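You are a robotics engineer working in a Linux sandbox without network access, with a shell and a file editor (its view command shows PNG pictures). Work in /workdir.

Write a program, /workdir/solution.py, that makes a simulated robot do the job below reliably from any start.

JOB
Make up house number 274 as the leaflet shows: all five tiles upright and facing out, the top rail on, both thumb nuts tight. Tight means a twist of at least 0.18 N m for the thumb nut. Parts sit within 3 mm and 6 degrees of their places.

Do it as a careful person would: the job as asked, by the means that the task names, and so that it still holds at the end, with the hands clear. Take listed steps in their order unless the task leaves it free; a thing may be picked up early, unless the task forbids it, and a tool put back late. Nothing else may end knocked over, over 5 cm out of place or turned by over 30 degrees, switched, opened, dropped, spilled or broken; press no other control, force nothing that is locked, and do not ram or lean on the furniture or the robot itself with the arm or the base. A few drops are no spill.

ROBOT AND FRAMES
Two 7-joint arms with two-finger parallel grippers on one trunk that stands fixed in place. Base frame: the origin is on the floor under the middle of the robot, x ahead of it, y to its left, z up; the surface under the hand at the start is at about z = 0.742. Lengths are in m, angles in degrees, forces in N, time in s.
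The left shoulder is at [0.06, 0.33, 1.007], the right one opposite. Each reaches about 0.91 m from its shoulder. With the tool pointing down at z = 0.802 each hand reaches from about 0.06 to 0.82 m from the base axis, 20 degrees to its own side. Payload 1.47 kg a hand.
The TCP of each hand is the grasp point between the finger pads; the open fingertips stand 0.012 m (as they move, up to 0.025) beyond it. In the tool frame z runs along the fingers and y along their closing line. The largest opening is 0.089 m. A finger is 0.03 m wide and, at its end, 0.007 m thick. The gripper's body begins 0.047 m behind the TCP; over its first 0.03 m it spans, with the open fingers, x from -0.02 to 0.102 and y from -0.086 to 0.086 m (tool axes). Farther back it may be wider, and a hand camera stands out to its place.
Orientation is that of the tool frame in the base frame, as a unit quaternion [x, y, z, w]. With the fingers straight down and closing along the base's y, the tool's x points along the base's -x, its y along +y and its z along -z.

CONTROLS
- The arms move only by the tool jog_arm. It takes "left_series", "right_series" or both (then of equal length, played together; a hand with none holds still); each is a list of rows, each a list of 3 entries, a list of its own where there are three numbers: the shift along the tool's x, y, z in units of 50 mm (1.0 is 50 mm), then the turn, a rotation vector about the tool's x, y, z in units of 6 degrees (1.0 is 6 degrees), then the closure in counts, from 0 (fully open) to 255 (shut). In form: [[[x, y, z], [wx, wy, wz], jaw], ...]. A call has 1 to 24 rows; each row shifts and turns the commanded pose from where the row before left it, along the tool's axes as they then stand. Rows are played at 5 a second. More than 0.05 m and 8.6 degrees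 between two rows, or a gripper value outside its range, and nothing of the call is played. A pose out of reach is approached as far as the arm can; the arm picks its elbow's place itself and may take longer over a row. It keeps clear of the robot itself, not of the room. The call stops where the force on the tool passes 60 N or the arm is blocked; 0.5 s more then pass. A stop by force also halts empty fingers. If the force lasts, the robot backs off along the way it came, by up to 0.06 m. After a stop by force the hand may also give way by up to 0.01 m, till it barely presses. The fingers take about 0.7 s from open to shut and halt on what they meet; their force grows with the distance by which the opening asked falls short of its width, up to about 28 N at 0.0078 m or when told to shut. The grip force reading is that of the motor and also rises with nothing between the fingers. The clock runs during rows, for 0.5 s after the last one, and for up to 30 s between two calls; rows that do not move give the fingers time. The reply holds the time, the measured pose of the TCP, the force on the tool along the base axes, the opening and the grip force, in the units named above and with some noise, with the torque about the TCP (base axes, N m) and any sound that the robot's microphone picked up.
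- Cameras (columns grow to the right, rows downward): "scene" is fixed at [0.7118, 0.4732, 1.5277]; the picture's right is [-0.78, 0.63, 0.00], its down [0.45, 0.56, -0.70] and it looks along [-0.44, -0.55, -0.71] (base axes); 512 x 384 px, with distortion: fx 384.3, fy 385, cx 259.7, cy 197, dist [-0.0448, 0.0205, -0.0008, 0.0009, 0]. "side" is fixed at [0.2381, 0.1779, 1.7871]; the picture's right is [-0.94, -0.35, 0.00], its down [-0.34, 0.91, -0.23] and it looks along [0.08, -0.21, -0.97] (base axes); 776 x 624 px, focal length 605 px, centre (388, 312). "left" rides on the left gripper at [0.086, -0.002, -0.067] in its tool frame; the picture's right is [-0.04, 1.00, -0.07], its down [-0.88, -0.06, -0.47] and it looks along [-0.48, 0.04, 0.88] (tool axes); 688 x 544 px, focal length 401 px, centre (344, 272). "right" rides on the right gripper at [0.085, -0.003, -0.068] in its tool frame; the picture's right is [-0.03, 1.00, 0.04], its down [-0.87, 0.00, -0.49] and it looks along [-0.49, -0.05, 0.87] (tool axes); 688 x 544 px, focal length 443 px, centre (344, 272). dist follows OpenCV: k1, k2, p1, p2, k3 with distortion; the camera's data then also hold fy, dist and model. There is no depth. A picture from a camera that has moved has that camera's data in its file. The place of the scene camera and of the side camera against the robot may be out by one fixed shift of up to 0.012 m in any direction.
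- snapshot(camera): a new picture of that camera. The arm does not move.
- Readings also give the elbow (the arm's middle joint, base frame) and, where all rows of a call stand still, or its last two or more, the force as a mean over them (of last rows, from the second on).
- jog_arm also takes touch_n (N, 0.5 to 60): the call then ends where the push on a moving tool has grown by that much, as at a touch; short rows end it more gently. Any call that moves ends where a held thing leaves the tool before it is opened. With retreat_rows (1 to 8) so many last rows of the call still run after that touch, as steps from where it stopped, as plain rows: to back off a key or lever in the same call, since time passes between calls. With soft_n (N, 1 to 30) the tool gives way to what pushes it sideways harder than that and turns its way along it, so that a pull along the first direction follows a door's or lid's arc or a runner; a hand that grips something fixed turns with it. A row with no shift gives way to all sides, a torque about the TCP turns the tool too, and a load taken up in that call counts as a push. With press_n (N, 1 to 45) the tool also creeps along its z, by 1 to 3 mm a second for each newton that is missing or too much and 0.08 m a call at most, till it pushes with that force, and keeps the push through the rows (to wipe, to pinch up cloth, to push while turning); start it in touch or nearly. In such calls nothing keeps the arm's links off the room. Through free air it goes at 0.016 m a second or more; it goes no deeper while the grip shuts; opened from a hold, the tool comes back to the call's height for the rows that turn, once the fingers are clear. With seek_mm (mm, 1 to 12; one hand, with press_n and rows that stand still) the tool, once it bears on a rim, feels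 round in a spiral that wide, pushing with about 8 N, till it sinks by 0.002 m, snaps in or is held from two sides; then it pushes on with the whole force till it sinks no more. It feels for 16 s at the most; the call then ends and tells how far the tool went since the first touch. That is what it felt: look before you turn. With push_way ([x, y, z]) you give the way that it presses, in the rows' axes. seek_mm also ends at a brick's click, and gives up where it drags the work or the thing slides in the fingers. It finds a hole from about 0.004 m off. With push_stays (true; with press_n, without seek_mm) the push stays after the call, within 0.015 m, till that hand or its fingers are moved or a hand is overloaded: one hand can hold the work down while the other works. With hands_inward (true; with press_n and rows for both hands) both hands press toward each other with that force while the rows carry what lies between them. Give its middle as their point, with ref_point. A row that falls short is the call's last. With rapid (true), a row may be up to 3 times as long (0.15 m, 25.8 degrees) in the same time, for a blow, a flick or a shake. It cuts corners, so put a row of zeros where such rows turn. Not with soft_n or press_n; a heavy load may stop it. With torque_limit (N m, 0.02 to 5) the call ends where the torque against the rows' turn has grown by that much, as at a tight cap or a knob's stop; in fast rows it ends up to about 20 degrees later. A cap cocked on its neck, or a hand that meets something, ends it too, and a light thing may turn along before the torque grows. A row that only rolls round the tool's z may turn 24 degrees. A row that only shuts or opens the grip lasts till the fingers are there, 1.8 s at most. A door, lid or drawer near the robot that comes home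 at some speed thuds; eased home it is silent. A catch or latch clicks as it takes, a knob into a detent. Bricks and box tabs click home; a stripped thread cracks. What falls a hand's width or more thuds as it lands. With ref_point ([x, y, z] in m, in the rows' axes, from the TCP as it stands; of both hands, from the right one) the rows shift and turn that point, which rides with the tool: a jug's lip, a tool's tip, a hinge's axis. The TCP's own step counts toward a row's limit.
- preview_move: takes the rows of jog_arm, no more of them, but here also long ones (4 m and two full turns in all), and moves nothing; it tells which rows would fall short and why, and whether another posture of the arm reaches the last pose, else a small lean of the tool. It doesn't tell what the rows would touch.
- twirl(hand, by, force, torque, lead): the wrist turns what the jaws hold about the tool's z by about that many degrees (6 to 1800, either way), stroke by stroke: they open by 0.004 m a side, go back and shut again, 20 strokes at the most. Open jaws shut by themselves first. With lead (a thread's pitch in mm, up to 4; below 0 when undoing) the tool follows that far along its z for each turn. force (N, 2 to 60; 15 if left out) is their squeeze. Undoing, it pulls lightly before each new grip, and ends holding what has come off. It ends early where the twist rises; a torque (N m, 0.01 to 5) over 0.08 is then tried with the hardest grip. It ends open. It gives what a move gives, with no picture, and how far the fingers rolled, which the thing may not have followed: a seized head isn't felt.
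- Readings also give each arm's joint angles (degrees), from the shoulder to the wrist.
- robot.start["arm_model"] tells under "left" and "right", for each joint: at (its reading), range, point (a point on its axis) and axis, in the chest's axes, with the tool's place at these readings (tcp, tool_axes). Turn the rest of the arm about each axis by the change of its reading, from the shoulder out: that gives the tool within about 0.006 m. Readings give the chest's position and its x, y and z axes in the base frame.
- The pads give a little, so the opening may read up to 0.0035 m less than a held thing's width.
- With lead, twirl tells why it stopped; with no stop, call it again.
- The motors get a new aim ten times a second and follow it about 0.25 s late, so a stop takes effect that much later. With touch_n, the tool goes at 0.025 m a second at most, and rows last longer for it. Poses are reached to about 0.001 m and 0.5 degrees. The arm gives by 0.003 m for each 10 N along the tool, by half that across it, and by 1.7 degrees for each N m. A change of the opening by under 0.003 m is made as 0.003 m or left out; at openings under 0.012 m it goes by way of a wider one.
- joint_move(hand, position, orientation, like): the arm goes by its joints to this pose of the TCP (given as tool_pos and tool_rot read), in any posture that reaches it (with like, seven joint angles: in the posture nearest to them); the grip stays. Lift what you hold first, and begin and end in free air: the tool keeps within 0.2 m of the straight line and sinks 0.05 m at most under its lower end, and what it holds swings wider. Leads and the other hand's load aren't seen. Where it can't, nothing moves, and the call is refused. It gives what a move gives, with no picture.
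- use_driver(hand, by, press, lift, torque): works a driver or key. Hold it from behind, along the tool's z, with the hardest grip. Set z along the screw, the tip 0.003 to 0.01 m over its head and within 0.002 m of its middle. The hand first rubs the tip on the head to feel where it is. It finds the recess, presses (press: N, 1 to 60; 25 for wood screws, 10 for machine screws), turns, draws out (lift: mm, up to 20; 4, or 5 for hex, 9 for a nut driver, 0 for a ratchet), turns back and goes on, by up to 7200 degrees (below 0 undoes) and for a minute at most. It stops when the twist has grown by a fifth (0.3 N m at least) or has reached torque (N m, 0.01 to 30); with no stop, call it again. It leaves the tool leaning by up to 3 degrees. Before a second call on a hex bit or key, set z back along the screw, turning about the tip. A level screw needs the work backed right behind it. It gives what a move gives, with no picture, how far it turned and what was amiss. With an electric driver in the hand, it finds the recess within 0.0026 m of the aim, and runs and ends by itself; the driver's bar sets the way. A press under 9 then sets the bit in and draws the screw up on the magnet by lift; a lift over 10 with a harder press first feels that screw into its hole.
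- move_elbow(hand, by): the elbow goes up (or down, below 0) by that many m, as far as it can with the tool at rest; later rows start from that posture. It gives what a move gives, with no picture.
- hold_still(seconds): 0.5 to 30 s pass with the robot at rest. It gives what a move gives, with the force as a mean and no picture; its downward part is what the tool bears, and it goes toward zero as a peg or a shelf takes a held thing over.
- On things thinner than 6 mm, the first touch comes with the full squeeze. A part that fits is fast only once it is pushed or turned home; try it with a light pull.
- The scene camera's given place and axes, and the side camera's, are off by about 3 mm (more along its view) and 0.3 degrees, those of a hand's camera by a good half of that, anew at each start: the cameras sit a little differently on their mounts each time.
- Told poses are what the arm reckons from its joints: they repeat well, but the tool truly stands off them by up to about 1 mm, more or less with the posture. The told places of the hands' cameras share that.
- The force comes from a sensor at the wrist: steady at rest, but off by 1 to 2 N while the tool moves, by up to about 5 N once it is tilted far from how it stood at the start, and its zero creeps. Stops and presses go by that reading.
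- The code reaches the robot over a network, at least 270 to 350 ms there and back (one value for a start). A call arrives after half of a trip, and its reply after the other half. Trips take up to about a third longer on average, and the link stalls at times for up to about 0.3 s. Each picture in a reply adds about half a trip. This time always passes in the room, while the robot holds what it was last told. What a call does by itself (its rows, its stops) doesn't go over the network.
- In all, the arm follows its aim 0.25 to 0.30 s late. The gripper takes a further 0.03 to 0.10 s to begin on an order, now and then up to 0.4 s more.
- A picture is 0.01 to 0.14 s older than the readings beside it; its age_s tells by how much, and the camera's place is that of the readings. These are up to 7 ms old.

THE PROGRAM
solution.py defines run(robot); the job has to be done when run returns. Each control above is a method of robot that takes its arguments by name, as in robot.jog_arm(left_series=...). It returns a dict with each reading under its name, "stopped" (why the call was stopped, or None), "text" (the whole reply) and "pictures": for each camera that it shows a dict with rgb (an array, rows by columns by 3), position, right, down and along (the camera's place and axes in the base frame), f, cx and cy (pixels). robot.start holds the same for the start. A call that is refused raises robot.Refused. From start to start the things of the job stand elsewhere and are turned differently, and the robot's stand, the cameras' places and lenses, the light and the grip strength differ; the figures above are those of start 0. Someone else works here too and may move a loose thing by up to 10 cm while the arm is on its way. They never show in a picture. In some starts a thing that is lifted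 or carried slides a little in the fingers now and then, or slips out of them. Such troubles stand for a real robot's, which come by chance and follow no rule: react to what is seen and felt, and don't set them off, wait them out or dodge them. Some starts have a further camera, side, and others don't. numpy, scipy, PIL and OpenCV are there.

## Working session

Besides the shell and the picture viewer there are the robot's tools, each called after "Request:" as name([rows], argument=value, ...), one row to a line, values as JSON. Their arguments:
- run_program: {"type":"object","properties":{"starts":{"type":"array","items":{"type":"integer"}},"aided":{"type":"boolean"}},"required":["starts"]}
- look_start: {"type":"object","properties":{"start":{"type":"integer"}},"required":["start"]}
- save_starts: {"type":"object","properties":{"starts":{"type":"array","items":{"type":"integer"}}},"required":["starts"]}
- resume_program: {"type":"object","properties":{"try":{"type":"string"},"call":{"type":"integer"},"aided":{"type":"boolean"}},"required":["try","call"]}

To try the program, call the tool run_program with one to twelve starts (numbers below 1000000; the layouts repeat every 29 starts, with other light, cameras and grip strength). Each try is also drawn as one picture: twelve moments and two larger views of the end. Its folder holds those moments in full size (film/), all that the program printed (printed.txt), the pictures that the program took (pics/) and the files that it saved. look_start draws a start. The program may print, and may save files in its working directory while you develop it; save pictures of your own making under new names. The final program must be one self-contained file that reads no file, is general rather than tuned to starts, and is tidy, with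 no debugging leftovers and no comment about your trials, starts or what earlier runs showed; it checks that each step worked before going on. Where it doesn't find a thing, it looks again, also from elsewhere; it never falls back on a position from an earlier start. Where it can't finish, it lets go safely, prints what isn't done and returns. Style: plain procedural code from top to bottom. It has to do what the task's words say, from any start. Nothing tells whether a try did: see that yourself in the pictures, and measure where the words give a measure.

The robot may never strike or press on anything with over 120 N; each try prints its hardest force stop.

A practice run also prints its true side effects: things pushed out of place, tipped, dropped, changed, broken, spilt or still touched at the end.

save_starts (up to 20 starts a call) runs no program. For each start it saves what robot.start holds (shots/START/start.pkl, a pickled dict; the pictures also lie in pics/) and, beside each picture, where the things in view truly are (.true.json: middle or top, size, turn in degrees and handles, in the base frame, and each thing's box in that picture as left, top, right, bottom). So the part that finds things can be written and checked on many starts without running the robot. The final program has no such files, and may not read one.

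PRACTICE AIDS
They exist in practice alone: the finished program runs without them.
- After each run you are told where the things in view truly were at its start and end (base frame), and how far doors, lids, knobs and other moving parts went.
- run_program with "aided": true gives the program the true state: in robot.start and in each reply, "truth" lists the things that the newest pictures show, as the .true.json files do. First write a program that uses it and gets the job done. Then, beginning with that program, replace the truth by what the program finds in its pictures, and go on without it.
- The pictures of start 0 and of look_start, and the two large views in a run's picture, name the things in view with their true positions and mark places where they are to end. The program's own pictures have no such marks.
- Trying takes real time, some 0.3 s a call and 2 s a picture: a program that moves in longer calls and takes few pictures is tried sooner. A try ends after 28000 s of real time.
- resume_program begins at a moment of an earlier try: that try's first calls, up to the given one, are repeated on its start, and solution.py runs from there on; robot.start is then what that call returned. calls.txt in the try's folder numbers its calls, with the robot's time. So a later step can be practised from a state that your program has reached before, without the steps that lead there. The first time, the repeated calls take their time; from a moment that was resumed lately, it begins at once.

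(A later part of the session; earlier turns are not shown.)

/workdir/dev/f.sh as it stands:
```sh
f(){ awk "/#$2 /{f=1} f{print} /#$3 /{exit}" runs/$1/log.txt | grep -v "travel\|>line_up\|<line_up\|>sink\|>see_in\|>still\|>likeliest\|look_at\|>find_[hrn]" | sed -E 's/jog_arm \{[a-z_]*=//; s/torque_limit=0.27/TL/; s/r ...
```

```bash
cd /workdir && sed -n '893,945p;974,985p;1018,1056p;1089,1100p;1133,1164p' runs/038_start1007/log.txt | grep -v "travel\|>line_up\|<line_up\|>sink\|>see_in\|>still\|>likeliest\|look_at\|>find_[hrn]" | sed -E 's/jog_arm \{[a-z_]*=//; s/torque_limit=0.27/TL/; s/rapid=True/R/; s/ rapid=False//; s/the commanded pose.*//; s/^ +//; s/ \(\w+ hand\)//; s/>tighten.*/>tighten/' | cut -c1-230
```

```text
>reach_for NUT<827.4 -14.2 862.1 y59.3 t0.0@-113> fit0.66 {hold=<-8.2 0.0 29.5 y0.0 t50.0@0> width=0.02564 opening=0.03764 pinch=[-0.0112, 0.0, 0.0201] steady=True cost=19.91 hand=right start=<827.4 -14.2 862.1 y59.3 t0.0@-113> an
#381 13} <822.9 -20.8 946.8 y59.3 t49.9@59> w37.6 F [-0.5, 1.8, 0.3] T [-0.18, -0.04, -0.13] q [14, 56, 5, 54, 46, 41, -72] 
#382 snapshot {camera=right} 
<still_there True NUT<826.8 -13.2 862.1 y59.3 t0.0@-113> fit0.78
#383 5 touch_n=6} <822.9 -20.0 924.7 y59.1 t49.9@59> w37.6 F [-0.5, 1.9, 0.2] T [-0.18, -0.07, -0.15] q [14, 57, 6, 55, 47, 39, -74] 
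#384 snapshot {camera=right} 
<still_there True NUT<826.6 -13.4 862.1 y59.3 t0.0@-113> fit0.78
#385 7 touch_n=6} <822.6 -19.7 891.3 y59.1 t49.9@59> w37.6 F [-0.7, 1.9, 0.4] T [-0.21, -0.05, -0.15] q [14, 60, 4, 55, 51, 37, -78] 
#386 snapshot {camera=right} 
<still_there True NUT<826.6 -13.2 862.1 y59.3 t0.0@-113> fit0.77
#387 1} <822.6 -19.6 891.6 y59.1 t49.9@59> w37.6 F [-0.7, 1.7, 0.5] T [-0.2, -0.04, -0.14] q [14, 60, 4, 55, 51, 37, -78] 
<reach_for True NUT<826.6 -13.2 862.1 y59.3 t0.0@-113> fit0.77
#388 3 touch_n=6} <822.5 -19.4 885.0 y59.1 t49.9@59> w37.6 F [-0.4, 2.0, 0.2] T [-0.22, -0.04, -0.14] q [14, 60, 5, 55, 51, 37, -78] 
#389 9 TL} <819.4 -13.5 884.9 y-0.7 t50.1@0> w25.6 F [1.5, 0.1, -0.2] T [-0.12, -0.17, -0.14] q [57, 71, -54, 66, 44, 18, 13] 
#390 2} <818.6 -12.6 884.8 y-0.7 t50.1@0> w37.6 F [-1.2, 1.4, -0.4] T [-0.12, -0.18, -0.12] q [57, 71, -54, 66, 44, 18, 14] 
#391 8} <823.0 -19.3 884.7 y59.3 t49.9@59> w37.6 F [-0.7, 1.6, 0.1] T [-0.15, -0.07, -0.13] q [14, 60, 6, 55, 50, 36, -78] 
#392 9 TL} <819.5 -13.6 884.3 y-0.8 t50.1@0> w25.6 F [1.2, 0.2, 1.0] T [-0.13, -0.11, -0.13] q [56, 71, -54, 66, 44, 18, 14] 
#393 2} <818.2 -12.1 884.3 y-0.8 t50.1@0> w37.1 F [-1.3, 1.1, -0.3] T [-0.1, -0.18, -0.1] q [57, 71, -54, 66, 44, 18, 14] 
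#394 8} <822.6 -19.7 884.2 y59.6 t49.9@58> w37.1 F [-0.6, 2.0, 0.2] T [-0.23, -0.05, -0.16] q [13, 60, 8, 56, 48, 36, -78] 
#395 9 TL} <819.3 -13.3 883.0 y-0.4 t49.9@0> w26.4 F [1.8, 0.4, 0.2] T [-0.08, -0.17, -0.14] q [56, 71, -54, 66, 43, 18, 14] 
#396 2} <818.9 -12.1 882.7 y-0.6 t49.8@-1> w37.1 F [-0.9, 1.3, -0.5] T [-0.13, -0.16, -0.12] q [56, 71, -54, 66, 43, 19, 15] 
#397 8} <823.1 -19.8 882.7 y59.7 t50.1@59> w37.1 F [-0.2, 1.9, -0.1] T [-0.17, -0.02, -0.09] q [12, 60, 9, 56, 48, 35, -78] 
#398 9 TL} <818.9 -13.5 882.2 y-1.1 t49.5@0> w25.6 F [2.8, 1.1, -2.2] T [0.05, -0.21, -0.11] q [56, 70, -53, 66, 42, 18, 15] 
#399 2} <818.9 -13.5 882.1 y-1.1 t49.5@0> w37.6 F [-1.2, 1.3, -0.1] T [-0.11, -0.14, -0.13] q [56, 70, -53, 66, 42, 18, 15] 
#400 8} <822.5 -20.6 884.3 y59.0 t49.9@59> w37.6 F [-0.2, 2.3, 0.1] T [-0.23, -0.01, -0.14] q [10, 60, 13, 56, 42, 34, -75] 
#401 9 TL} <819.4 -13.6 884.0 y-1.0 t49.8@0> w25.3 F [1.7, -0.1, 0.9] T [-0.14, -0.13, -0.16] q [56, 70, -52, 66, 41, 18, 15] 
#402 2} <818.2 -12.6 883.0 y-1.2 t49.8@0> w38.1 F [-1.3, 1.4, -0.1] T [-0.13, -0.15, -0.14] q [56, 70, -52, 66, 41, 18, 15] 
#403 8} <822.0 -20.2 883.4 y58.8 t49.7@59> w38.1 F [-0.3, 1.8, 0.4] T [-0.22, -0.03, -0.13] q [11, 60, 12, 56, 43, 34, -76] 
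#404 9 TL} <819.0 -13.2 882.6 y-1.0 t49.5@0> w26.4 F [-1.1, 0.1, -0.2] T [-0.16, -0.14, -0.14] q [56, 70, -52, 66, 40, 18, 16] 
#405 2} <818.6 -12.5 882.6 y-1.0 t50.1@0> w37.1 F [-1.1, 1.2, -0.3] T [-0.11, -0.16, -0.12] q [56, 70, -52, 67, 40, 17, 16] 
#406 8} <822.4 -19.7 881.8 y59.0 t49.9@59> w37.1 F [-0.7, 1.9, 1.3] T [-0.19, -0.01, -0.13] q [10, 61, 13, 56, 43, 34, -76] 
#407 9 TL} <818.8 -14.0 882.0 y-0.9 t49.9@0> w25.6 F [3.1, 2.0, -1.5] T [0.1, -0.25, -0.09] q [56, 69, -51, 67, 41, 17, 15] 
#408 2} <818.8 -14.7 883.6 y-1.0 t49.9@0> w37.6 F [-0.9, 2.0, -0.2] T [-0.18, -0.12, -0.2] q [56, 69, -51, 67, 41, 17, 15] 
#409 8} <822.0 -18.9 886.1 y59.3 t50.1@59> w37.6 F [-0.7, 2.6, 1.2] T [-0.32, -0.01, -0.18] q [8, 61, 18, 56, 37, 33, -74] 
#410 9 TL} <819.1 -13.7 884.3 y-1.1 t49.9@0> w25.3 F [0.9, 1.4, 0.3] T [-0.15, -0.2, -0.16] q [56, 69, -51, 67, 40, 17, 16] 
#411 2} <818.4 -12.4 883.3 y-0.9 t49.9@0> w37.1 F [-1.0, 1.4, -0.5] T [-0.13, -0.16, -0.13] q [56, 69, -51, 67, 40, 17, 16] 
#412 8} <822.5 -20.3 885.3 y59.3 t50.3@59> w37.1 F [-0.1, 2.0, 0.8] T [-0.26, 0.01, -0.12] q [8, 61, 16, 57, 40, 33, -75] 
#413 9 TL} <818.8 -13.5 883.3 y-0.7 t50.1@0> w26.4 F [1.1, 0.9, 0.9] T [-0.11, -0.21, -0.13] q [56, 69, -51, 67, 39, 17, 16] 
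#414 2} <817.7 -12.7 882.2 y-0.7 t50.1@0> w37.1 F [-1.0, 1.3, -0.4] T [-0.12, -0.15, -0.12] q [56, 69, -51, 67, 39, 16, 16] 
#415 8} <822.1 -19.8 883.2 y59.4 t50.1@59> w37.1 F [-0.1, 2.7, 0.5] T [-0.3, 0.0, -0.14] q [8, 61, 17, 56, 39, 33, -75] 
#416 9 TL} <818.9 -13.4 882.2 y2.4 t50.2@2> w25.9 F [-1.5, 0.3, 0.2] T [-0.13, -0.19, -0.23] q [54, 67, -47, 68, 40, 14, 10] stopped in row 9: the torque grew by the amount asked; 
#417 2} <818.9 -13.4 882.2 y2.6 t50.2@2> w37.6 F [-1.0, 1.6, -0.4] T [-0.14, -0.15, -0.16] q [54, 67, -46, 68, 40, 14, 10] 
#418 8} <823.1 -20.3 885.9 y59.6 t49.8@59> w37.6 F [-0.5, 2.3, 0.4] T [-0.27, -0.04, -0.17] q [7, 61, 19, 56, 35, 33, -73] 
>tighten
#419 2} <823.4 -20.5 885.1 y59.3 t49.7@59> w24.8 F [0.0, 2.0, 0.5] T [-0.25, -0.04, -0.16] q [7, 62, 19, 56, 35, 33, -73] 
#420 1} <823.1 -20.4 885.1 y57.4 t49.8@57> w24.8 F [-0.4, 1.7, 0.3] T [-0.2, -0.07, -0.17] q [7, 60, 19, 58, 35, 31, -72] 
#421 1} <822.9 -20.2 885.1 y55.4 t49.8@56> w24.8 F [-0.5, 2.1, 0.5] T [-0.22, -0.05, -0.16] q [8, 60, 19, 60, 36, 28, -70] 
#422 1} <822.5 -20.0 884.8 y53.4 t49.8@53> w24.8 F [-0.5, 2.2, 0.4] T [-0.22, -0.06, -0.16] q [8, 59, 18, 61, 36, 26, -69] 
<tighten 0.003974
#451 8} <823.0 -20.9 884.2 y59.9 t50.0@59> w38.1 F [-0.4, 1.9, 0.3] T [-0.22, -0.04, -0.14] q [7, 61, 19, 56, 36, 33, -74] 
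#452 9 TL} <818.7 -13.6 883.5 y-0.2 t49.9@0> w26.4 F [-1.3, 1.2, -0.3] T [-0.13, -0.17, -0.08] q [55, 68, -49, 67, 38, 16, 16] 
#453 2} <819.1 -12.9 883.6 y-0.0 t49.8@0> w37.1 F [-1.0, 1.4, -0.1] T [-0.14, -0.13, -0.14] q [55, 68, -50, 67, 37, 16, 16] 
#454 8} <822.4 -20.0 883.3 y59.7 t50.2@59> w37.1 F [-0.6, 2.2, 0.2] T [-0.21, -0.06, -0.15] q [7, 61, 19, 56, 36, 33, -74] 
#455 9 TL} <818.8 -13.7 882.5 y-0.2 t49.8@0> w26.4 F [-1.1, 1.5, 0.0] T [-0.09, -0.04, -0.13] q [55, 68, -49, 67, 37, 16, 16] 
#456 2} <818.7 -13.2 882.7 y-0.2 t49.8@0> w38.1 F [-0.8, 1.6, -0.2] T [-0.16, -0.12, -0.16] q [55, 68, -49, 67, 37, 16, 16] 
#457 8} <823.3 -21.0 882.5 y59.3 t49.9@59> w38.1 F [-0.9, 2.1, 0.7] T [-0.27, -0.05, -0.19] q [8, 62, 18, 56, 37, 34, -74] 
#458 9 TL} <819.9 -16.8 882.4 y23.0 t49.9@23> w24.3 F [-0.7, 1.7, -0.1] T [-0.2, -0.12, -0.21] q [32, 55, -10, 71, 40, 5, -32] stopped in row 7: the torque grew by the amount asked; 
#459 2} <819.8 -16.9 882.4 y23.0 t49.9@23> w37.6 F [-0.8, 1.9, -0.2] T [-0.16, -0.1, -0.23] q [31, 55, -9, 71, 40, 5, -32] 
#460 5} <822.6 -19.9 885.6 y59.2 t49.8@59> w37.6 F [-0.4, 1.9, 0.3] T [-0.2, -0.02, -0.13] q [6, 61, 21, 57, 33, 32, -72] 
>tighten
<tighten 0.05505
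#493 8} <822.5 -21.0 885.0 y59.6 t50.2@59> w37.6 F [-1.0, 1.6, 0.3] T [-0.19, -0.08, -0.16] q [7, 61, 20, 57, 35, 32, -74] 
#494 9 TL} <818.6 -13.6 884.3 y-0.3 t50.1@0> w25.3 F [0.7, 0.9, 0.9] T [-0.11, -0.17, -0.16] q [55, 68, -50, 67, 38, 16, 16] 
#495 2} <818.0 -12.8 883.7 y-0.2 t50.1@0> w37.1 F [-1.4, 1.5, -0.4] T [-0.15, -0.19, -0.14] q [55, 68, -50, 67, 37, 16, 16] 
#496 8} <821.8 -19.9 883.4 y59.6 t50.1@58> w37.1 F [-0.7, 2.1, 0.7] T [-0.27, -0.04, -0.17] q [6, 61, 20, 58, 34, 31, -73] 
#497 9 TL} <818.4 -13.4 883.1 y-0.3 t50.2@0> w26.4 F [1.2, 1.0, 0.4] T [-0.11, -0.19, -0.12] q [55, 69, -50, 67, 37, 16, 16] 
#498 2} <818.1 -12.8 882.4 y-0.8 t49.9@0> w37.1 F [-1.1, 1.1, -0.1] T [-0.1, -0.13, -0.11] q [55, 68, -50, 67, 38, 16, 16] 
#499 8} <822.0 -19.3 882.7 y59.3 t49.9@59> w37.1 F [-1.3, 1.8, 0.2] T [-0.18, -0.12, -0.22] q [7, 61, 20, 57, 35, 32, -73] 
#500 9 TL} <818.8 -13.8 882.2 y-0.6 t50.1@0> w25.9 F [-1.2, 2.2, -2.2] T [-0.09, -0.09, -0.12] q [55, 68, -49, 67, 37, 16, 16] 
#501 2} <818.5 -14.0 884.6 y-0.6 t50.1@0> w37.6 F [-1.3, 1.0, -0.2] T [-0.09, -0.16, -0.09] q [55, 68, -50, 67, 37, 16, 16] 
#502 8} <822.9 -20.9 885.3 y60.0 t50.5@59> w37.6 F [-0.3, 2.6, 0.4] T [-0.28, -0.02, -0.16] q [6, 61, 21, 57, 35, 32, -74] 
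#503 9 TL} <818.9 -13.9 883.7 y-0.5 t50.1@0> w25.3 F [-1.4, 1.6, 0.0] T [-0.23, -0.15, -0.14] q [55, 68, -50, 67, 37, 16, 17] 
#504 2} <818.9 -14.0 883.7 y-0.5 t50.1@0> w37.1 F [-1.2, 1.3, -0.3] T [-0.12, -0.16, -0.13] q [55, 68, -50, 67, 37, 16, 17] 
#505 8} <822.9 -20.3 883.5 y59.8 t50.2@59> w37.1 F [-0.6, 1.8, 0.3] T [-0.19, -0.05, -0.15] q [7, 61, 19, 57, 36, 32, -74] 
#506 9 TL} <818.9 -13.9 882.4 y-0.4 t50.1@0> w26.4 F [-1.1, 1.9, 0.1] T [-0.17, -0.12, -0.13] q [55, 69, -50, 67, 38, 16, 16] 
#507 2} <818.9 -13.9 882.4 y-0.5 t50.1@0> w37.1 F [-1.3, 1.4, -0.5] T [-0.14, -0.18, -0.12] q [55, 69, -50, 67, 38, 16, 16] 
#508 8} <823.2 -20.8 882.4 y59.5 t50.4@59> w37.1 F [-0.9, 1.9, 0.5] T [-0.23, -0.08, -0.18] q [7, 62, 20, 56, 36, 32, -74] 
#509 9 TL} <818.7 -13.4 882.3 y-0.5 t49.9@0> w25.9 F [0.3, 1.3, -4.6] T [-0.02, -0.22, -0.05] q [55, 68, -50, 67, 37, 16, 17] 
#510 2} <818.9 -13.2 882.4 y-0.4 t49.9@0> w38.1 F [-1.1, 1.0, -0.2] T [-0.1, -0.13, -0.1] q [55, 69, -50, 67, 37, 16, 17] 
#511 8} <821.9 -19.7 884.6 y59.3 t50.0@59> w38.1 F [-0.7, 1.9, 0.6] T [-0.23, -0.03, -0.14] q [5, 61, 23, 58, 31, 31, -71] 
#512 9 TL} <819.1 -13.4 883.8 y-0.6 t49.7@0> w25.3 F [-0.8, 0.5, 0.0] T [0.03, -0.07, -0.09] q [55, 68, -49, 67, 35, 17, 18] 
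#513 2} <818.4 -13.0 883.1 y-0.7 t49.8@0> w38.1 F [-1.7, 1.2, -0.1] T [-0.12, -0.19, -0.11] q [55, 68, -49, 67, 36, 16, 18] 
#514 8} <822.1 -19.4 883.5 y59.4 t49.8@59> w38.1 F [-0.9, 1.9, 0.2] T [-0.2, -0.06, -0.15] q [6, 61, 22, 57, 32, 32, -72] 
#515 9 TL} <818.5 -13.4 882.5 y-0.7 t49.8@0> w26.4 F [-1.5, 0.8, 0.1] T [-0.08, 0.02, -0.09] q [55, 68, -49, 67, 36, 16, 18] 
#516 2} <818.4 -13.4 882.2 y-0.7 t49.8@0> w37.1 F [-1.5, 1.4, -0.4] T [-0.13, -0.19, -0.13] q [55, 68, -49, 67, 36, 16, 18] 
#517 8} <822.7 -20.1 882.2 y59.5 t49.8@59> w37.1 F [-1.2, 1.7, 0.9] T [-0.22, -0.08, -0.17] q [6, 62, 21, 57, 33, 32, -72] 
#518 9 TL} <818.6 -13.3 882.1 y-0.8 t49.9@0> w25.9 F [-0.7, 2.0, -2.7] T [-0.15, -0.12, -0.06] q [55, 68, -49, 67, 36, 16, 18] 
#519 2} <818.7 -13.5 884.4 y-0.8 t49.9@0> w38.1 F [-1.2, 1.1, -0.1] T [-0.1, -0.15, -0.1] q [55, 68, -49, 67, 36, 16, 18] 
#520 8} <822.2 -20.7 884.0 y59.1 t50.0@59> w38.1 F [-1.0, 1.6, 0.3] T [-0.19, -0.09, -0.17] q [6, 61, 21, 57, 33, 32, -72] 
#521 9 TL} <818.7 -14.0 883.3 y-1.1 t49.9@0> w24.8 F [0.3, 1.1, 0.0] T [-0.12, -0.22, -0.14] q [55, 68, -50, 67, 37, 16, 17] 
#522 2} <818.2 -13.1 883.4 y-1.1 t49.9@0> w38.1 F [-1.0, 1.4, -0.2] T [-0.13, -0.13, -0.13] q [55, 68, -50, 67, 37, 16, 17] 
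#523 8} <822.4 -20.4 883.1 y59.0 t50.2@59> w38.1 F [-0.8, 1.7, 0.4] T [-0.21, -0.06, -0.17] q [6, 61, 21, 58, 34, 31, -73] 
#524 9 TL} <818.8 -13.8 882.6 y-1.2 t49.7@0> w26.4 F [-1.1, 1.5, 0.1] T [-0.12, -0.21, -0.09] q [55, 68, -50, 67, 37, 17, 18] 
#525 2} <817.9 -13.4 882.2 y-1.2 t49.7@0> w37.1 F [-1.7, 1.2, 0.0] T [-0.12, -0.18, -0.1] q [55, 68, -50, 67, 37, 17, 18] 
#526 8} <821.9 -20.4 882.1 y59.2 t50.1@58> w37.1 F [-1.1, 2.0, 1.1] T [-0.2, -0.05, -0.17] q [6, 61, 21, 58, 34, 31, -73] 
#527 9 TL} <818.7 -13.8 882.2 y1.9 t49.8@2> w26.4 F [-2.2, 1.0, -0.4] T [-0.09, -0.16, -0.19] q [53, 66, -45, 68, 37, 14, 12] stopped in row 9: the torque grew by the amount asked; 
#528 2} <818.7 -13.8 882.2 y2.2 t49.8@2> w38.1 F [-1.3, 1.3, -0.3] T [-0.13, -0.16, -0.14] q [53, 66, -45, 68, 37, 14, 12] 
#529 8} <822.5 -20.0 885.1 y59.7 t49.8@59> w38.1 F [-0.7, 1.7, 0.5] T [-0.22, -0.04, -0.15] q [5, 62, 24, 57, 29, 31, -70] 
>tighten
<tighten 0.01134
#562 8} <823.1 -19.6 884.4 y59.4 t49.6@59> w38.1 F [-0.9, 1.9, 0.4] T [-0.22, -0.07, -0.17] q [3, 63, 27, 57, 25, 31, -68] 
#563 9 TL} <819.5 -13.7 884.2 y-0.6 t49.8@0> w26.4 F [1.5, 0.9, -0.1] T [0.1, -0.11, -0.15] q [54, 67, -47, 67, 32, 16, 19] 
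#564 2} <818.6 -12.7 883.9 y-0.6 t49.8@0> w38.1 F [-1.5, 1.5, 0.1] T [-0.14, -0.15, -0.15] q [54, 67, -47, 67, 32, 16, 19] 
#565 8} <822.6 -19.5 883.5 y59.8 t49.7@59> w38.1 F [-0.6, 1.8, 0.4] T [-0.22, -0.05, -0.14] q [4, 62, 26, 57, 27, 31, -70] 
#566 9 TL} <819.6 -13.8 883.3 y-0.4 t49.8@0> w26.4 F [0.8, -0.3, 0.9] T [-0.08, -0.08, -0.14] q [54, 67, -48, 67, 34, 16, 18] 
#567 2} <818.4 -12.7 883.3 y-0.5 t49.8@0> w37.1 F [-1.6, 1.3, -0.2] T [-0.12, -0.18, -0.13] q [54, 67, -48, 68, 34, 16, 18] 
#568 8} <822.4 -19.9 882.3 y59.5 t49.8@59> w37.1 F [-1.0, 1.9, 0.9] T [-0.27, -0.06, -0.19] q [4, 62, 25, 57, 28, 32, -70] 
#569 9 TL} <820.0 -16.8 882.4 y22.9 t49.6@23> w24.8 F [-0.8, 2.0, 0.1] T [-0.18, -0.06, -0.24] q [30, 55, -8, 72, 34, 4, -27] stopped in row 7: the torque grew by the amount asked; 
#570 2} <819.9 -16.9 882.4 y22.9 t49.7@23> w38.1 F [-1.0, 1.7, 0.2] T [-0.17, -0.1, -0.2] q [30, 55, -8, 72, 34, 4, -27] 
#571 5} <822.3 -20.6 885.9 y59.9 t50.3@59> w38.1 F [-0.9, 1.9, 0.5] T [-0.23, -0.06, -0.18] q [3, 62, 28, 58, 26, 30, -70] 
>tighten
<tighten 0.001766
#604 8} <822.1 -20.7 885.2 y59.9 t50.2@59> w37.6 F [-1.0, 1.4, 0.2] T [-0.16, -0.09, -0.16] q [3, 62, 27, 57, 26, 31, -70] 
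#605 9 TL} <818.3 -13.9 883.9 y-0.6 t50.2@0> w25.3 F [1.5, 0.7, -0.1] T [-0.05, -0.14, -0.1] q [54, 67, -48, 68, 34, 15, 18] 
#606 2} <818.1 -13.1 883.8 y-0.7 t50.2@0> w37.1 F [-1.1, 1.6, -0.1] T [-0.16, -0.14, -0.17] q [54, 68, -48, 68, 34, 15, 18] 
#607 8} <822.4 -20.3 884.0 y59.8 t50.1@59> w37.1 F [-0.8, 2.2, 0.8] T [-0.29, -0.04, -0.18] q [4, 62, 26, 58, 28, 31, -70] 
#608 9 TL} <818.4 -13.9 883.1 y-0.6 t50.2@0> w26.4 F [1.8, 0.1, 0.0] T [-0.1, -0.2, -0.1] q [54, 68, -48, 68, 35, 15, 18] 
#609 2} <818.0 -12.6 882.8 y-0.7 t50.2@0> w37.6 F [-1.4, 1.4, 0.0] T [-0.14, -0.14, -0.13] q [55, 68, -49, 68, 35, 15, 18] 
#610 8} <821.8 -20.3 882.9 y59.7 t50.2@59> w37.6 F [-0.7, 2.0, 0.2] T [-0.23, -0.05, -0.17] q [4, 62, 26, 58, 28, 31, -71] 
#611 9 TL} <818.6 -13.2 882.6 y-0.7 t50.0@0> w25.9 F [0.4, 0.0, 0.1] T [0.06, -0.16, -0.11] q [54, 68, -49, 67, 35, 16, 18] 
#612 2} <818.1 -12.4 881.6 y-0.7 t50.1@0> w37.6 F [-1.3, 1.7, 0.0] T [-0.17, -0.13, -0.17] q [55, 68, -49, 68, 35, 16, 18] 
#613 8} <822.5 -20.4 882.0 y59.8 t49.9@59> w38.1 F [-0.8, 2.0, 0.7] T [-0.22, -0.05, -0.15] q [4, 62, 25, 57, 29, 31, -71] 
#614 9 TL} <818.3 -14.3 882.1 y-1.3 t50.1@0> w25.3 F [1.4, 0.7, -2.1] T [-0.06, -0.07, -0.14] q [55, 68, -48, 68, 35, 15, 18] 
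#615 2} <818.3 -13.3 884.2 y-0.7 t50.1@0> w37.1 F [-1.4, 1.5, -0.2] T [-0.14, -0.17, -0.15] q [55, 68, -49, 67, 35, 16, 19] 
#616 8} <822.6 -20.0 884.5 y59.1 t50.4@59> w37.1 F [-0.7, 1.8, 0.1] T [-0.18, -0.06, -0.17] q [4, 62, 25, 58, 30, 30, -71] 
#617 9 TL} <819.1 -13.8 883.6 y-1.0 t50.2@0> w26.4 F [1.5, 0.2, 0.0] T [-0.04, -0.14, -0.11] q [55, 68, -49, 67, 36, 16, 18] 
#618 2} <818.0 -12.9 883.8 y-1.1 t50.2@0> w37.6 F [-1.4, 1.3, -0.1] T [-0.12, -0.16, -0.13] q [55, 68, -49, 68, 36, 16, 18] 
#619 8} <822.2 -19.6 883.3 y59.0 t50.0@58> w37.6 F [-1.0, 2.0, 0.6] T [-0.26, -0.07, -0.19] q [4, 62, 24, 58, 29, 30, -71] 
#620 9 TL} <819.0 -13.7 882.7 y-1.0 t50.1@0> w25.9 F [1.6, -0.2, 0.4] T [-0.01, -0.1, -0.17] q [55, 68, -49, 67, 35, 16, 18] 
#621 2} <817.9 -12.8 882.6 y-1.1 t50.1@0> w38.1 F [-1.4, 1.5, -0.3] T [-0.15, -0.18, -0.15] q [55, 68, -49, 67, 35, 16, 18] 
#622 8} <822.5 -20.2 882.5 y59.3 t50.5@58> w38.1 F [-0.4, 2.2, 0.4] T [-0.24, -0.04, -0.16] q [5, 62, 24, 58, 31, 30, -72] 
#623 9 TL} <819.7 -15.8 882.5 y16.2 t49.7@15> w24.8 F [-0.2, 1.9, 0.3] T [-0.18, -0.02, -0.26] q [39, 57, -21, 72, 35, 5, -14] stopped in row 8: the torque grew by the amount asked; 
#624 2} <819.8 -15.7 882.6 y17.1 t49.7@16> w38.1 F [-1.2, 1.8, -0.3] T [-0.17, -0.17, -0.21] q [38, 57, -20, 72, 35, 5, -16] 
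#625 6} <822.5 -20.6 885.6 y60.1 t49.9@60> w38.1 F [-0.1, 1.7, 0.4] T [-0.21, -0.01, -0.1] q [3, 62, 26, 57, 26, 32, -70] 
>tighten
#626 2} <822.8 -20.7 885.2 y60.1 t49.9@60> w24.8 F [0.4, 1.7, 0.4] T [-0.27, -0.07, -0.18] q [3, 63, 26, 56, 26, 32, -70] 
#627 1} <822.2 -21.0 885.2 y59.1 t50.0@58> w24.8 F [2.7, 1.3, 0.6] T [-0.12, -0.09, 0.24] q [3, 62, 26, 58, 27, 30, -69] 
#628 1} <822.1 -20.8 885.2 y57.0 t50.0@56> w24.8 F [1.2, 0.4, 0.9] T [-0.27, 0.03, 0.31] q [4, 61, 26, 60, 27, 27, -68] 
#629 2} <821.7 -20.2 885.2 y56.2 t50.0@56> w38.1 F [-0.8, 2.0, 0.3] T [-0.22, -0.08, -0.19] q [4, 60, 26, 61, 27, 26, -67] 
<tighten 0.412
#630 2} <821.8 -20.3 885.2 y56.0 t50.0@56> w38.1 F [-0.6, 2.0, 0.4] T [-0.23, -0.05, -0.17] q [4, 60, 26, 61, 27, 26, -67] 
#631 4} <821.6 -20.3 924.6 y56.0 t50.0@56> w38.1 F [-0.6, 1.9, 0.1] T [-0.21, -0.05, -0.16] q [4, 57, 24, 60, 26, 30, -64] 
<run_down 0.412 NUT<826.6 -13.2 853.8 y59.3 t0.0@-113> fit0.77
```

```bash
cd /workdir && sed -n '730,860p' runs/038_start1012/log.txt | grep -v "travel\|>line_up\|<line_up\|>sink\|>see_in\|>still\|>likeliest\|look_at\|>find_[hrn]" | sed -E 's/jog_arm \{[a-z_]*=//; s/torque_limit=0.27/TL/; s/rapid=True/R/; s/ rapid=False//; s/the commanded pose.*//; s/^ +//; s/ \(\w+ hand\)//; s/>tighten.*/>tighten/' | grep -v " 2} \| 12} " | cut -c1-200
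```

```text
<plan_strokes {hold=<-5.2 0.0 30.6 y0.0 t40.0@0> width=0.024 opening=0.036 pinch=[-0.0106, 0.0, 0.0207] steady=True cost=14.83 hand=right start=<799.1 -33.0 857.9 y63.5 t0.0@157> angle=90} NUT<799.1 -
>reach_for NUT<799.1 -33.0 857.9 y48.5 t0.0@157> fit0.67 {hold=<-5.2 0.0 30.6 y0.0 t40.0@0> width=0.024 opening=0.036 pinch=[-0.0106, 0.0, 0.0207] steady=True cost=14.83 hand=right start=<799.1 -33.0 
#303 14} <796.5 -37.4 943.2 y63.3 t40.1@63> w36.5 F [-0.8, 0.2, -1.6] T [0.12, -0.16, -0.09] q [22, 54, -14, 53, 51, 55, -71] 
#304 snapshot {camera=right} 
<still_there True NUT<799.7 -32.0 857.8 y63.5 t0.0@157> fit0.80
#305 5 touch_n=6} <796.5 -36.0 920.9 y63.3 t39.9@63> w36.5 F [-0.9, -0.1, -1.5] T [0.13, -0.17, -0.08] q [22, 55, -13, 55, 52, 52, -73] 
#306 snapshot {camera=right} 
<still_there True NUT<800.0 -31.7 857.7 y63.5 t0.0@157> fit0.80
#307 7 touch_n=6} <796.8 -34.9 887.3 y63.3 t40.0@63> w36.5 F [-0.7, 0.1, -1.5] T [0.11, -0.14, -0.07] q [22, 57, -12, 56, 53, 49, -75] 
#308 snapshot {camera=right} 
<still_there True NUT<800.2 -31.7 857.6 y63.5 t0.0@157> fit0.67
#309 1} <796.9 -35.1 887.5 y63.5 t40.0@63> w36.5 F [-0.8, 0.2, -1.6] T [0.12, -0.15, -0.08] q [22, 57, -12, 56, 53, 49, -75] 
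<reach_for True NUT<800.2 -31.7 857.6 y63.5 t0.0@157> fit0.67
#310 2 touch_n=6} <797.1 -35.2 881.6 y63.3 t40.0@63> w36.5 F [-0.9, 0.2, -1.4] T [0.1, -0.17, -0.09] q [22, 57, -11, 56, 53, 49, -76] 
#311 13 TL} <796.0 -31.2 882.4 y-27.2 t40.1@-26> w24.7 F [3.9, -4.4, -1.3] T [0.22, -0.23, 0.23] q [55, 76, -66, 50, 35, 51, 49] 
#314 13 TL} <795.1 -30.9 882.3 y-27.0 t40.0@-26> w24.7 F [4.7, -4.4, -1.1] T [0.24, -0.29, 0.23] q [55, 76, -65, 50, 34, 51, 49] 
#317 13 TL} <794.1 -30.8 882.3 y-26.7 t40.1@-25> w24.7 F [4.1, -3.7, -1.3] T [0.39, -0.22, 0.26] q [55, 75, -64, 52, 32, 49, 49] 
#320 13 TL} <795.3 -28.9 882.2 y-26.4 t40.0@-26> w24.7 F [-0.6, -2.9, -1.1] T [0.3, -0.12, 0.24] q [54, 75, -62, 49, 30, 51, 50] 
#323 13 TL} <795.5 -30.2 882.0 y-26.5 t40.1@-26> w24.7 F [3.1, -4.1, -1.0] T [0.32, -0.11, 0.25] q [54, 75, -62, 49, 29, 51, 51] 
#326 13 TL} <794.7 -30.2 883.3 y-26.4 t40.2@-26> w24.7 F [3.3, -3.4, -0.6] T [0.28, -0.2, 0.21] q [54, 74, -62, 51, 30, 50, 50] 
#329 13 TL} <793.5 -30.1 882.6 y-26.6 t40.2@-26> w24.7 F [2.8, -3.1, -0.8] T [0.32, -0.22, 0.26] q [55, 74, -62, 52, 29, 49, 50] 
#332 13 TL} <794.8 -29.2 882.6 y-26.5 t39.8@-26> w24.7 F [-0.6, -2.6, -1.8] T [0.27, -0.11, 0.23] q [54, 74, -61, 50, 29, 50, 50] 
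#335 13 TL} <794.0 -30.2 882.9 y-26.7 t40.3@-26> w24.7 F [3.0, -3.1, -0.8] T [0.38, -0.17, 0.25] q [55, 74, -62, 51, 29, 49, 50] 
#338 13 TL} <793.9 -30.6 883.2 y-26.7 t40.2@-25> w24.7 F [2.4, -2.9, -1.1] T [0.32, -0.18, 0.27] q [55, 74, -63, 52, 30, 49, 50] 
#341 13 TL} <794.7 -28.8 883.1 y-26.8 t40.1@-26> w24.7 F [0.7, -2.7, 1.9] T [0.24, -0.13, 0.23] q [53, 74, -61, 49, 28, 51, 51] 
#344 13 TL} <794.3 -31.6 882.2 y-8.8 t39.7@-8> w24.7 F [1.1, -2.2, -1.1] T [0.26, -0.19, 0.25] q [56, 65, -52, 68, 33, 31, 25] stopped in row 12: the torque grew by the amount asked; 
#346 10} <797.5 -37.4 882.5 y63.3 t40.1@63> w35.5 F [-0.9, 0.3, -1.5] T [0.07, -0.18, -0.09] q [13, 56, 4, 58, 38, 44, -71] 
>tighten
#348 1} <797.4 -36.8 882.9 y61.6 t39.9@61> w24.5 F [1.1, -0.8, -1.7] T [0.15, -0.16, -0.05] q [16, 55, 2, 60, 40, 42, -71] 
#349 1} <797.3 -36.7 882.9 y59.6 t39.8@59> w24.5 F [0.3, -0.6, -1.5] T [0.15, -0.17, -0.06] q [16, 54, 1, 62, 41, 40, -69] 
#350 1} <797.1 -36.6 882.9 y57.7 t39.8@57> w24.5 F [-0.2, -0.3, -1.7] T [0.17, -0.17, -0.05] q [17, 54, 1, 63, 41, 38, -68] 
#351 1} <797.0 -36.5 882.9 y55.3 t40.1@55> w24.5 F [-0.7, -0.5, -1.7] T [0.18, -0.2, -0.04] q [18, 53, 0, 65, 42, 36, -66] 
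#352 1} <796.5 -36.2 882.8 y53.6 t40.1@53> w24.5 F [0.0, -0.8, -1.4] T [0.19, -0.19, -0.02] q [18, 52, 0, 66, 42, 34, -65] 
#353 1} <796.4 -36.2 882.7 y51.5 t40.1@51> w24.5 F [-0.4, 0.0, -1.6] T [0.18, -0.2, -0.03] q [19, 52, -1, 68, 42, 32, -63] 
#354 1} <796.2 -36.0 882.7 y49.4 t40.1@49> w24.5 F [-0.3, -0.8, -1.7] T [0.19, -0.17, 0.0] q [20, 51, -2, 69, 42, 31, -61] 
#355 1} <796.1 -35.9 882.7 y47.6 t40.1@47> w24.5 F [-0.1, -0.2, -1.7] T [0.19, -0.21, 0.0] q [21, 51, -2, 70, 42, 29, -59] 
#356 1} <796.0 -35.8 882.7 y45.6 t40.1@45> w24.5 F [-0.1, -0.9, -1.7] T [0.19, -0.18, 0.02] q [22, 50, -3, 70, 42, 28, -57] 
#357 1} <796.2 -35.8 882.9 y43.6 t40.1@43> w24.5 F [-0.2, -0.9, -1.8] T [0.21, -0.21, 0.03] q [23, 50, -4, 71, 42, 26, -55] 
#358 1} <796.1 -35.7 882.9 y41.4 t40.1@40> w24.5 F [-0.6, -0.6, -1.9] T [0.2, -0.24, -0.01] q [24, 50, -6, 72, 42, 25, -52] 
#359 1} <796.0 -35.5 882.9 y39.5 t40.1@39> w24.5 F [-0.3, -1.1, -1.7] T [0.24, -0.19, 0.06] q [26, 50, -7, 73, 42, 24, -50] 
#360 1} <795.9 -35.4 882.9 y37.3 t40.2@36> w24.5 F [-0.3, -0.9, -1.8] T [0.23, -0.23, 0.04] q [27, 50, -8, 74, 41, 22, -47] 
#361 1} <795.7 -35.2 882.8 y35.6 t40.1@35> w24.5 F [-0.4, -1.0, -1.9] T [0.21, -0.2, 0.06] q [28, 50, -9, 74, 41, 22, -45] 
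#362 1} <795.3 -35.3 882.8 y33.5 t40.3@33> w24.5 F [1.8, -0.8, -1.8] T [0.26, -0.25, 0.07] q [30, 49, -11, 75, 41, 20, -42] 
#363 1} <795.3 -35.2 882.8 y31.1 t40.2@31> w24.5 F [1.8, -1.4, -1.9] T [0.22, -0.24, 0.06] q [31, 50, -12, 75, 40, 20, -39] 
#364 1} <795.3 -35.1 882.7 y29.1 t40.3@29> w24.5 F [2.2, -2.0, -1.8] T [0.25, -0.27, 0.08] q [32, 50, -14, 75, 40, 19, -36] 
#365 1} <795.4 -34.8 882.6 y27.3 t40.3@27> w24.5 F [2.4, -2.2, -1.8] T [0.31, -0.24, 0.12] q [34, 50, -16, 76, 40, 18, -33] 
#366 1} <795.3 -34.5 882.8 y25.2 t40.3@25> w24.5 F [0.4, -2.2, -1.6] T [0.24, -0.24, 0.1] q [36, 50, -18, 76, 39, 18, -30] 
#367 1} <795.3 -34.2 882.8 y23.2 t40.3@22> w24.5 F [-0.3, -3.0, -1.6] T [0.22, -0.21, 0.12] q [37, 51, -20, 76, 38, 18, -26] 
#368 1} <795.1 -34.2 882.8 y21.6 t40.3@21> w24.5 F [2.4, -2.8, -1.8] T [0.27, -0.23, 0.13] q [38, 51, -22, 76, 38, 17, -24] 
#369 1} <795.0 -34.0 882.8 y19.3 t40.4@19> w24.5 F [2.5, -2.9, -1.9] T [0.26, -0.23, 0.12] q [40, 52, -24, 76, 38, 17, -20] 
#370 1} <795.0 -33.8 882.7 y17.4 t40.3@16> w24.5 F [0.5, -3.6, -1.9] T [0.2, -0.22, 0.17] q [42, 52, -26, 76, 37, 18, -16] 
#371 1} <795.2 -33.4 882.7 y15.5 t40.4@15> w24.5 F [0.5, -3.9, -1.8] T [0.21, -0.21, 0.16] q [44, 53, -29, 76, 37, 18, -13] 
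<tighten 0.01839
#373 7} <797.3 -37.1 882.4 y63.5 t40.1@63> w35.5 F [-0.4, 0.0, -1.6] T [0.14, -0.14, -0.04] q [14, 56, 3, 58, 39, 44, -72] 
#374 13 TL} <794.5 -30.7 882.2 y-26.7 t40.2@-26> w24.7 F [2.9, -3.1, -0.9] T [0.34, -0.16, 0.24] q [54, 73, -60, 51, 26, 49, 52] 
#377 13 TL} <794.0 -30.2 882.5 y-26.6 t40.4@-26> w24.5 F [3.0, -3.3, -0.5] T [0.34, -0.22, 0.26] q [54, 73, -60, 51, 26, 49, 52] 
#380 13 TL} <795.3 -29.3 882.1 y-26.4 t39.8@-26> w23.5 F [-0.3, -0.9, -3.3] T [0.5, -0.16, 0.24] q [53, 73, -59, 49, 26, 50, 52] 
#383 13 TL} <795.1 -30.5 882.9 y-26.8 t39.7@-26> w23.3 F [2.9, -2.9, -1.2] T [0.4, -0.17, 0.25] q [53, 73, -59, 50, 26, 50, 52] 
#386 13 TL} <794.5 -30.5 882.8 y-26.5 t39.9@-26> w23.3 F [3.0, -3.2, -1.0] T [0.41, -0.16, 0.27] q [54, 73, -59, 51, 26, 49, 52] 
#389 13 TL} <794.7 -29.6 883.0 y-26.8 t40.0@-26> w23.3 F [-2.0, -0.7, 0.4] T [0.38, 0.07, 0.29] q [53, 73, -59, 50, 26, 50, 52] 
#392 13 TL} <794.5 -30.5 882.1 y-26.4 t39.9@-26> w23.3 F [0.5, -1.3, -1.3] T [0.33, -0.18, 0.24] q [54, 73, -59, 51, 26, 49, 51] 
#395 13 TL} <794.1 -30.8 882.4 y-26.6 t39.9@-26> w23.3 F [0.7, -1.3, -1.3] T [0.41, -0.16, 0.25] q [54, 73, -59, 52, 26, 49, 51] 
#398 13 TL} <794.3 -29.0 882.2 y-26.7 t40.1@-26> w23.3 F [-2.0, -0.5, -1.4] T [0.32, -0.09, 0.28] q [53, 74, -60, 50, 26, 50, 52] 
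#401 13 TL} <794.7 -29.2 882.1 y-26.4 t39.9@-26> w23.3 F [-0.9, -2.2, -1.3] T [0.37, -0.09, 0.24] q [53, 73, -59, 50, 26, 50, 52] 
#404 13 TL} <794.3 -30.0 882.6 y-26.7 t40.0@-26> w23.3 F [1.8, -3.1, -1.2] T [0.44, -0.01, 0.24] q [54, 73, -59, 51, 26, 49, 52] 
#407 13 TL} <794.1 -34.1 883.1 y20.1 t40.1@19> w23.3 F [0.9, -2.5, -1.8] T [0.24, -0.2, -0.05] q [39, 51, -22, 76, 36, 17, -20] stopped in row 8: the torque grew by the amount asked; 
#409 6} <797.7 -36.8 883.5 y63.9 t39.9@63> w36.5 F [-0.6, -0.3, -1.8] T [0.17, -0.16, -0.05] q [12, 56, 7, 58, 35, 43, -70] 
>tighten
#411 1} <797.4 -36.9 883.0 y62.3 t39.9@61> w23.3 F [0.2, -0.8, -1.5] T [0.12, -0.21, 0.3] q [13, 56, 7, 60, 35, 42, -69] 
#412 1} <797.2 -37.0 883.0 y60.7 t40.2@59> w23.3 F [0.1, -0.4, -1.3] T [0.03, -0.24, 0.17] q [13, 54, 6, 62, 36, 39, -69] 
#413 1} <797.1 -36.8 882.9 y58.6 t40.1@57> w23.3 F [0.8, -0.6, -1.5] T [0.22, -0.21, 0.37] q [14, 54, 6, 64, 36, 37, -67] 
#414 1} <797.0 -36.7 882.9 y56.7 t40.0@56> w23.3 F [-0.2, -1.1, -1.6] T [0.09, -0.23, 0.34] q [14, 53, 5, 65, 36, 36, -65] 
<tighten 0.3633
#417 4} <796.7 -36.9 922.8 y55.9 t40.0@55> w36.5 F [-0.7, -0.5, -1.9] T [0.21, -0.2, -0.03] q [15, 50, 4, 64, 35, 39, -61] 
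<run_down 0.3633 NUT<800.2 -31.7 850.2 y63.5 t0.0@157> fit0.67
```

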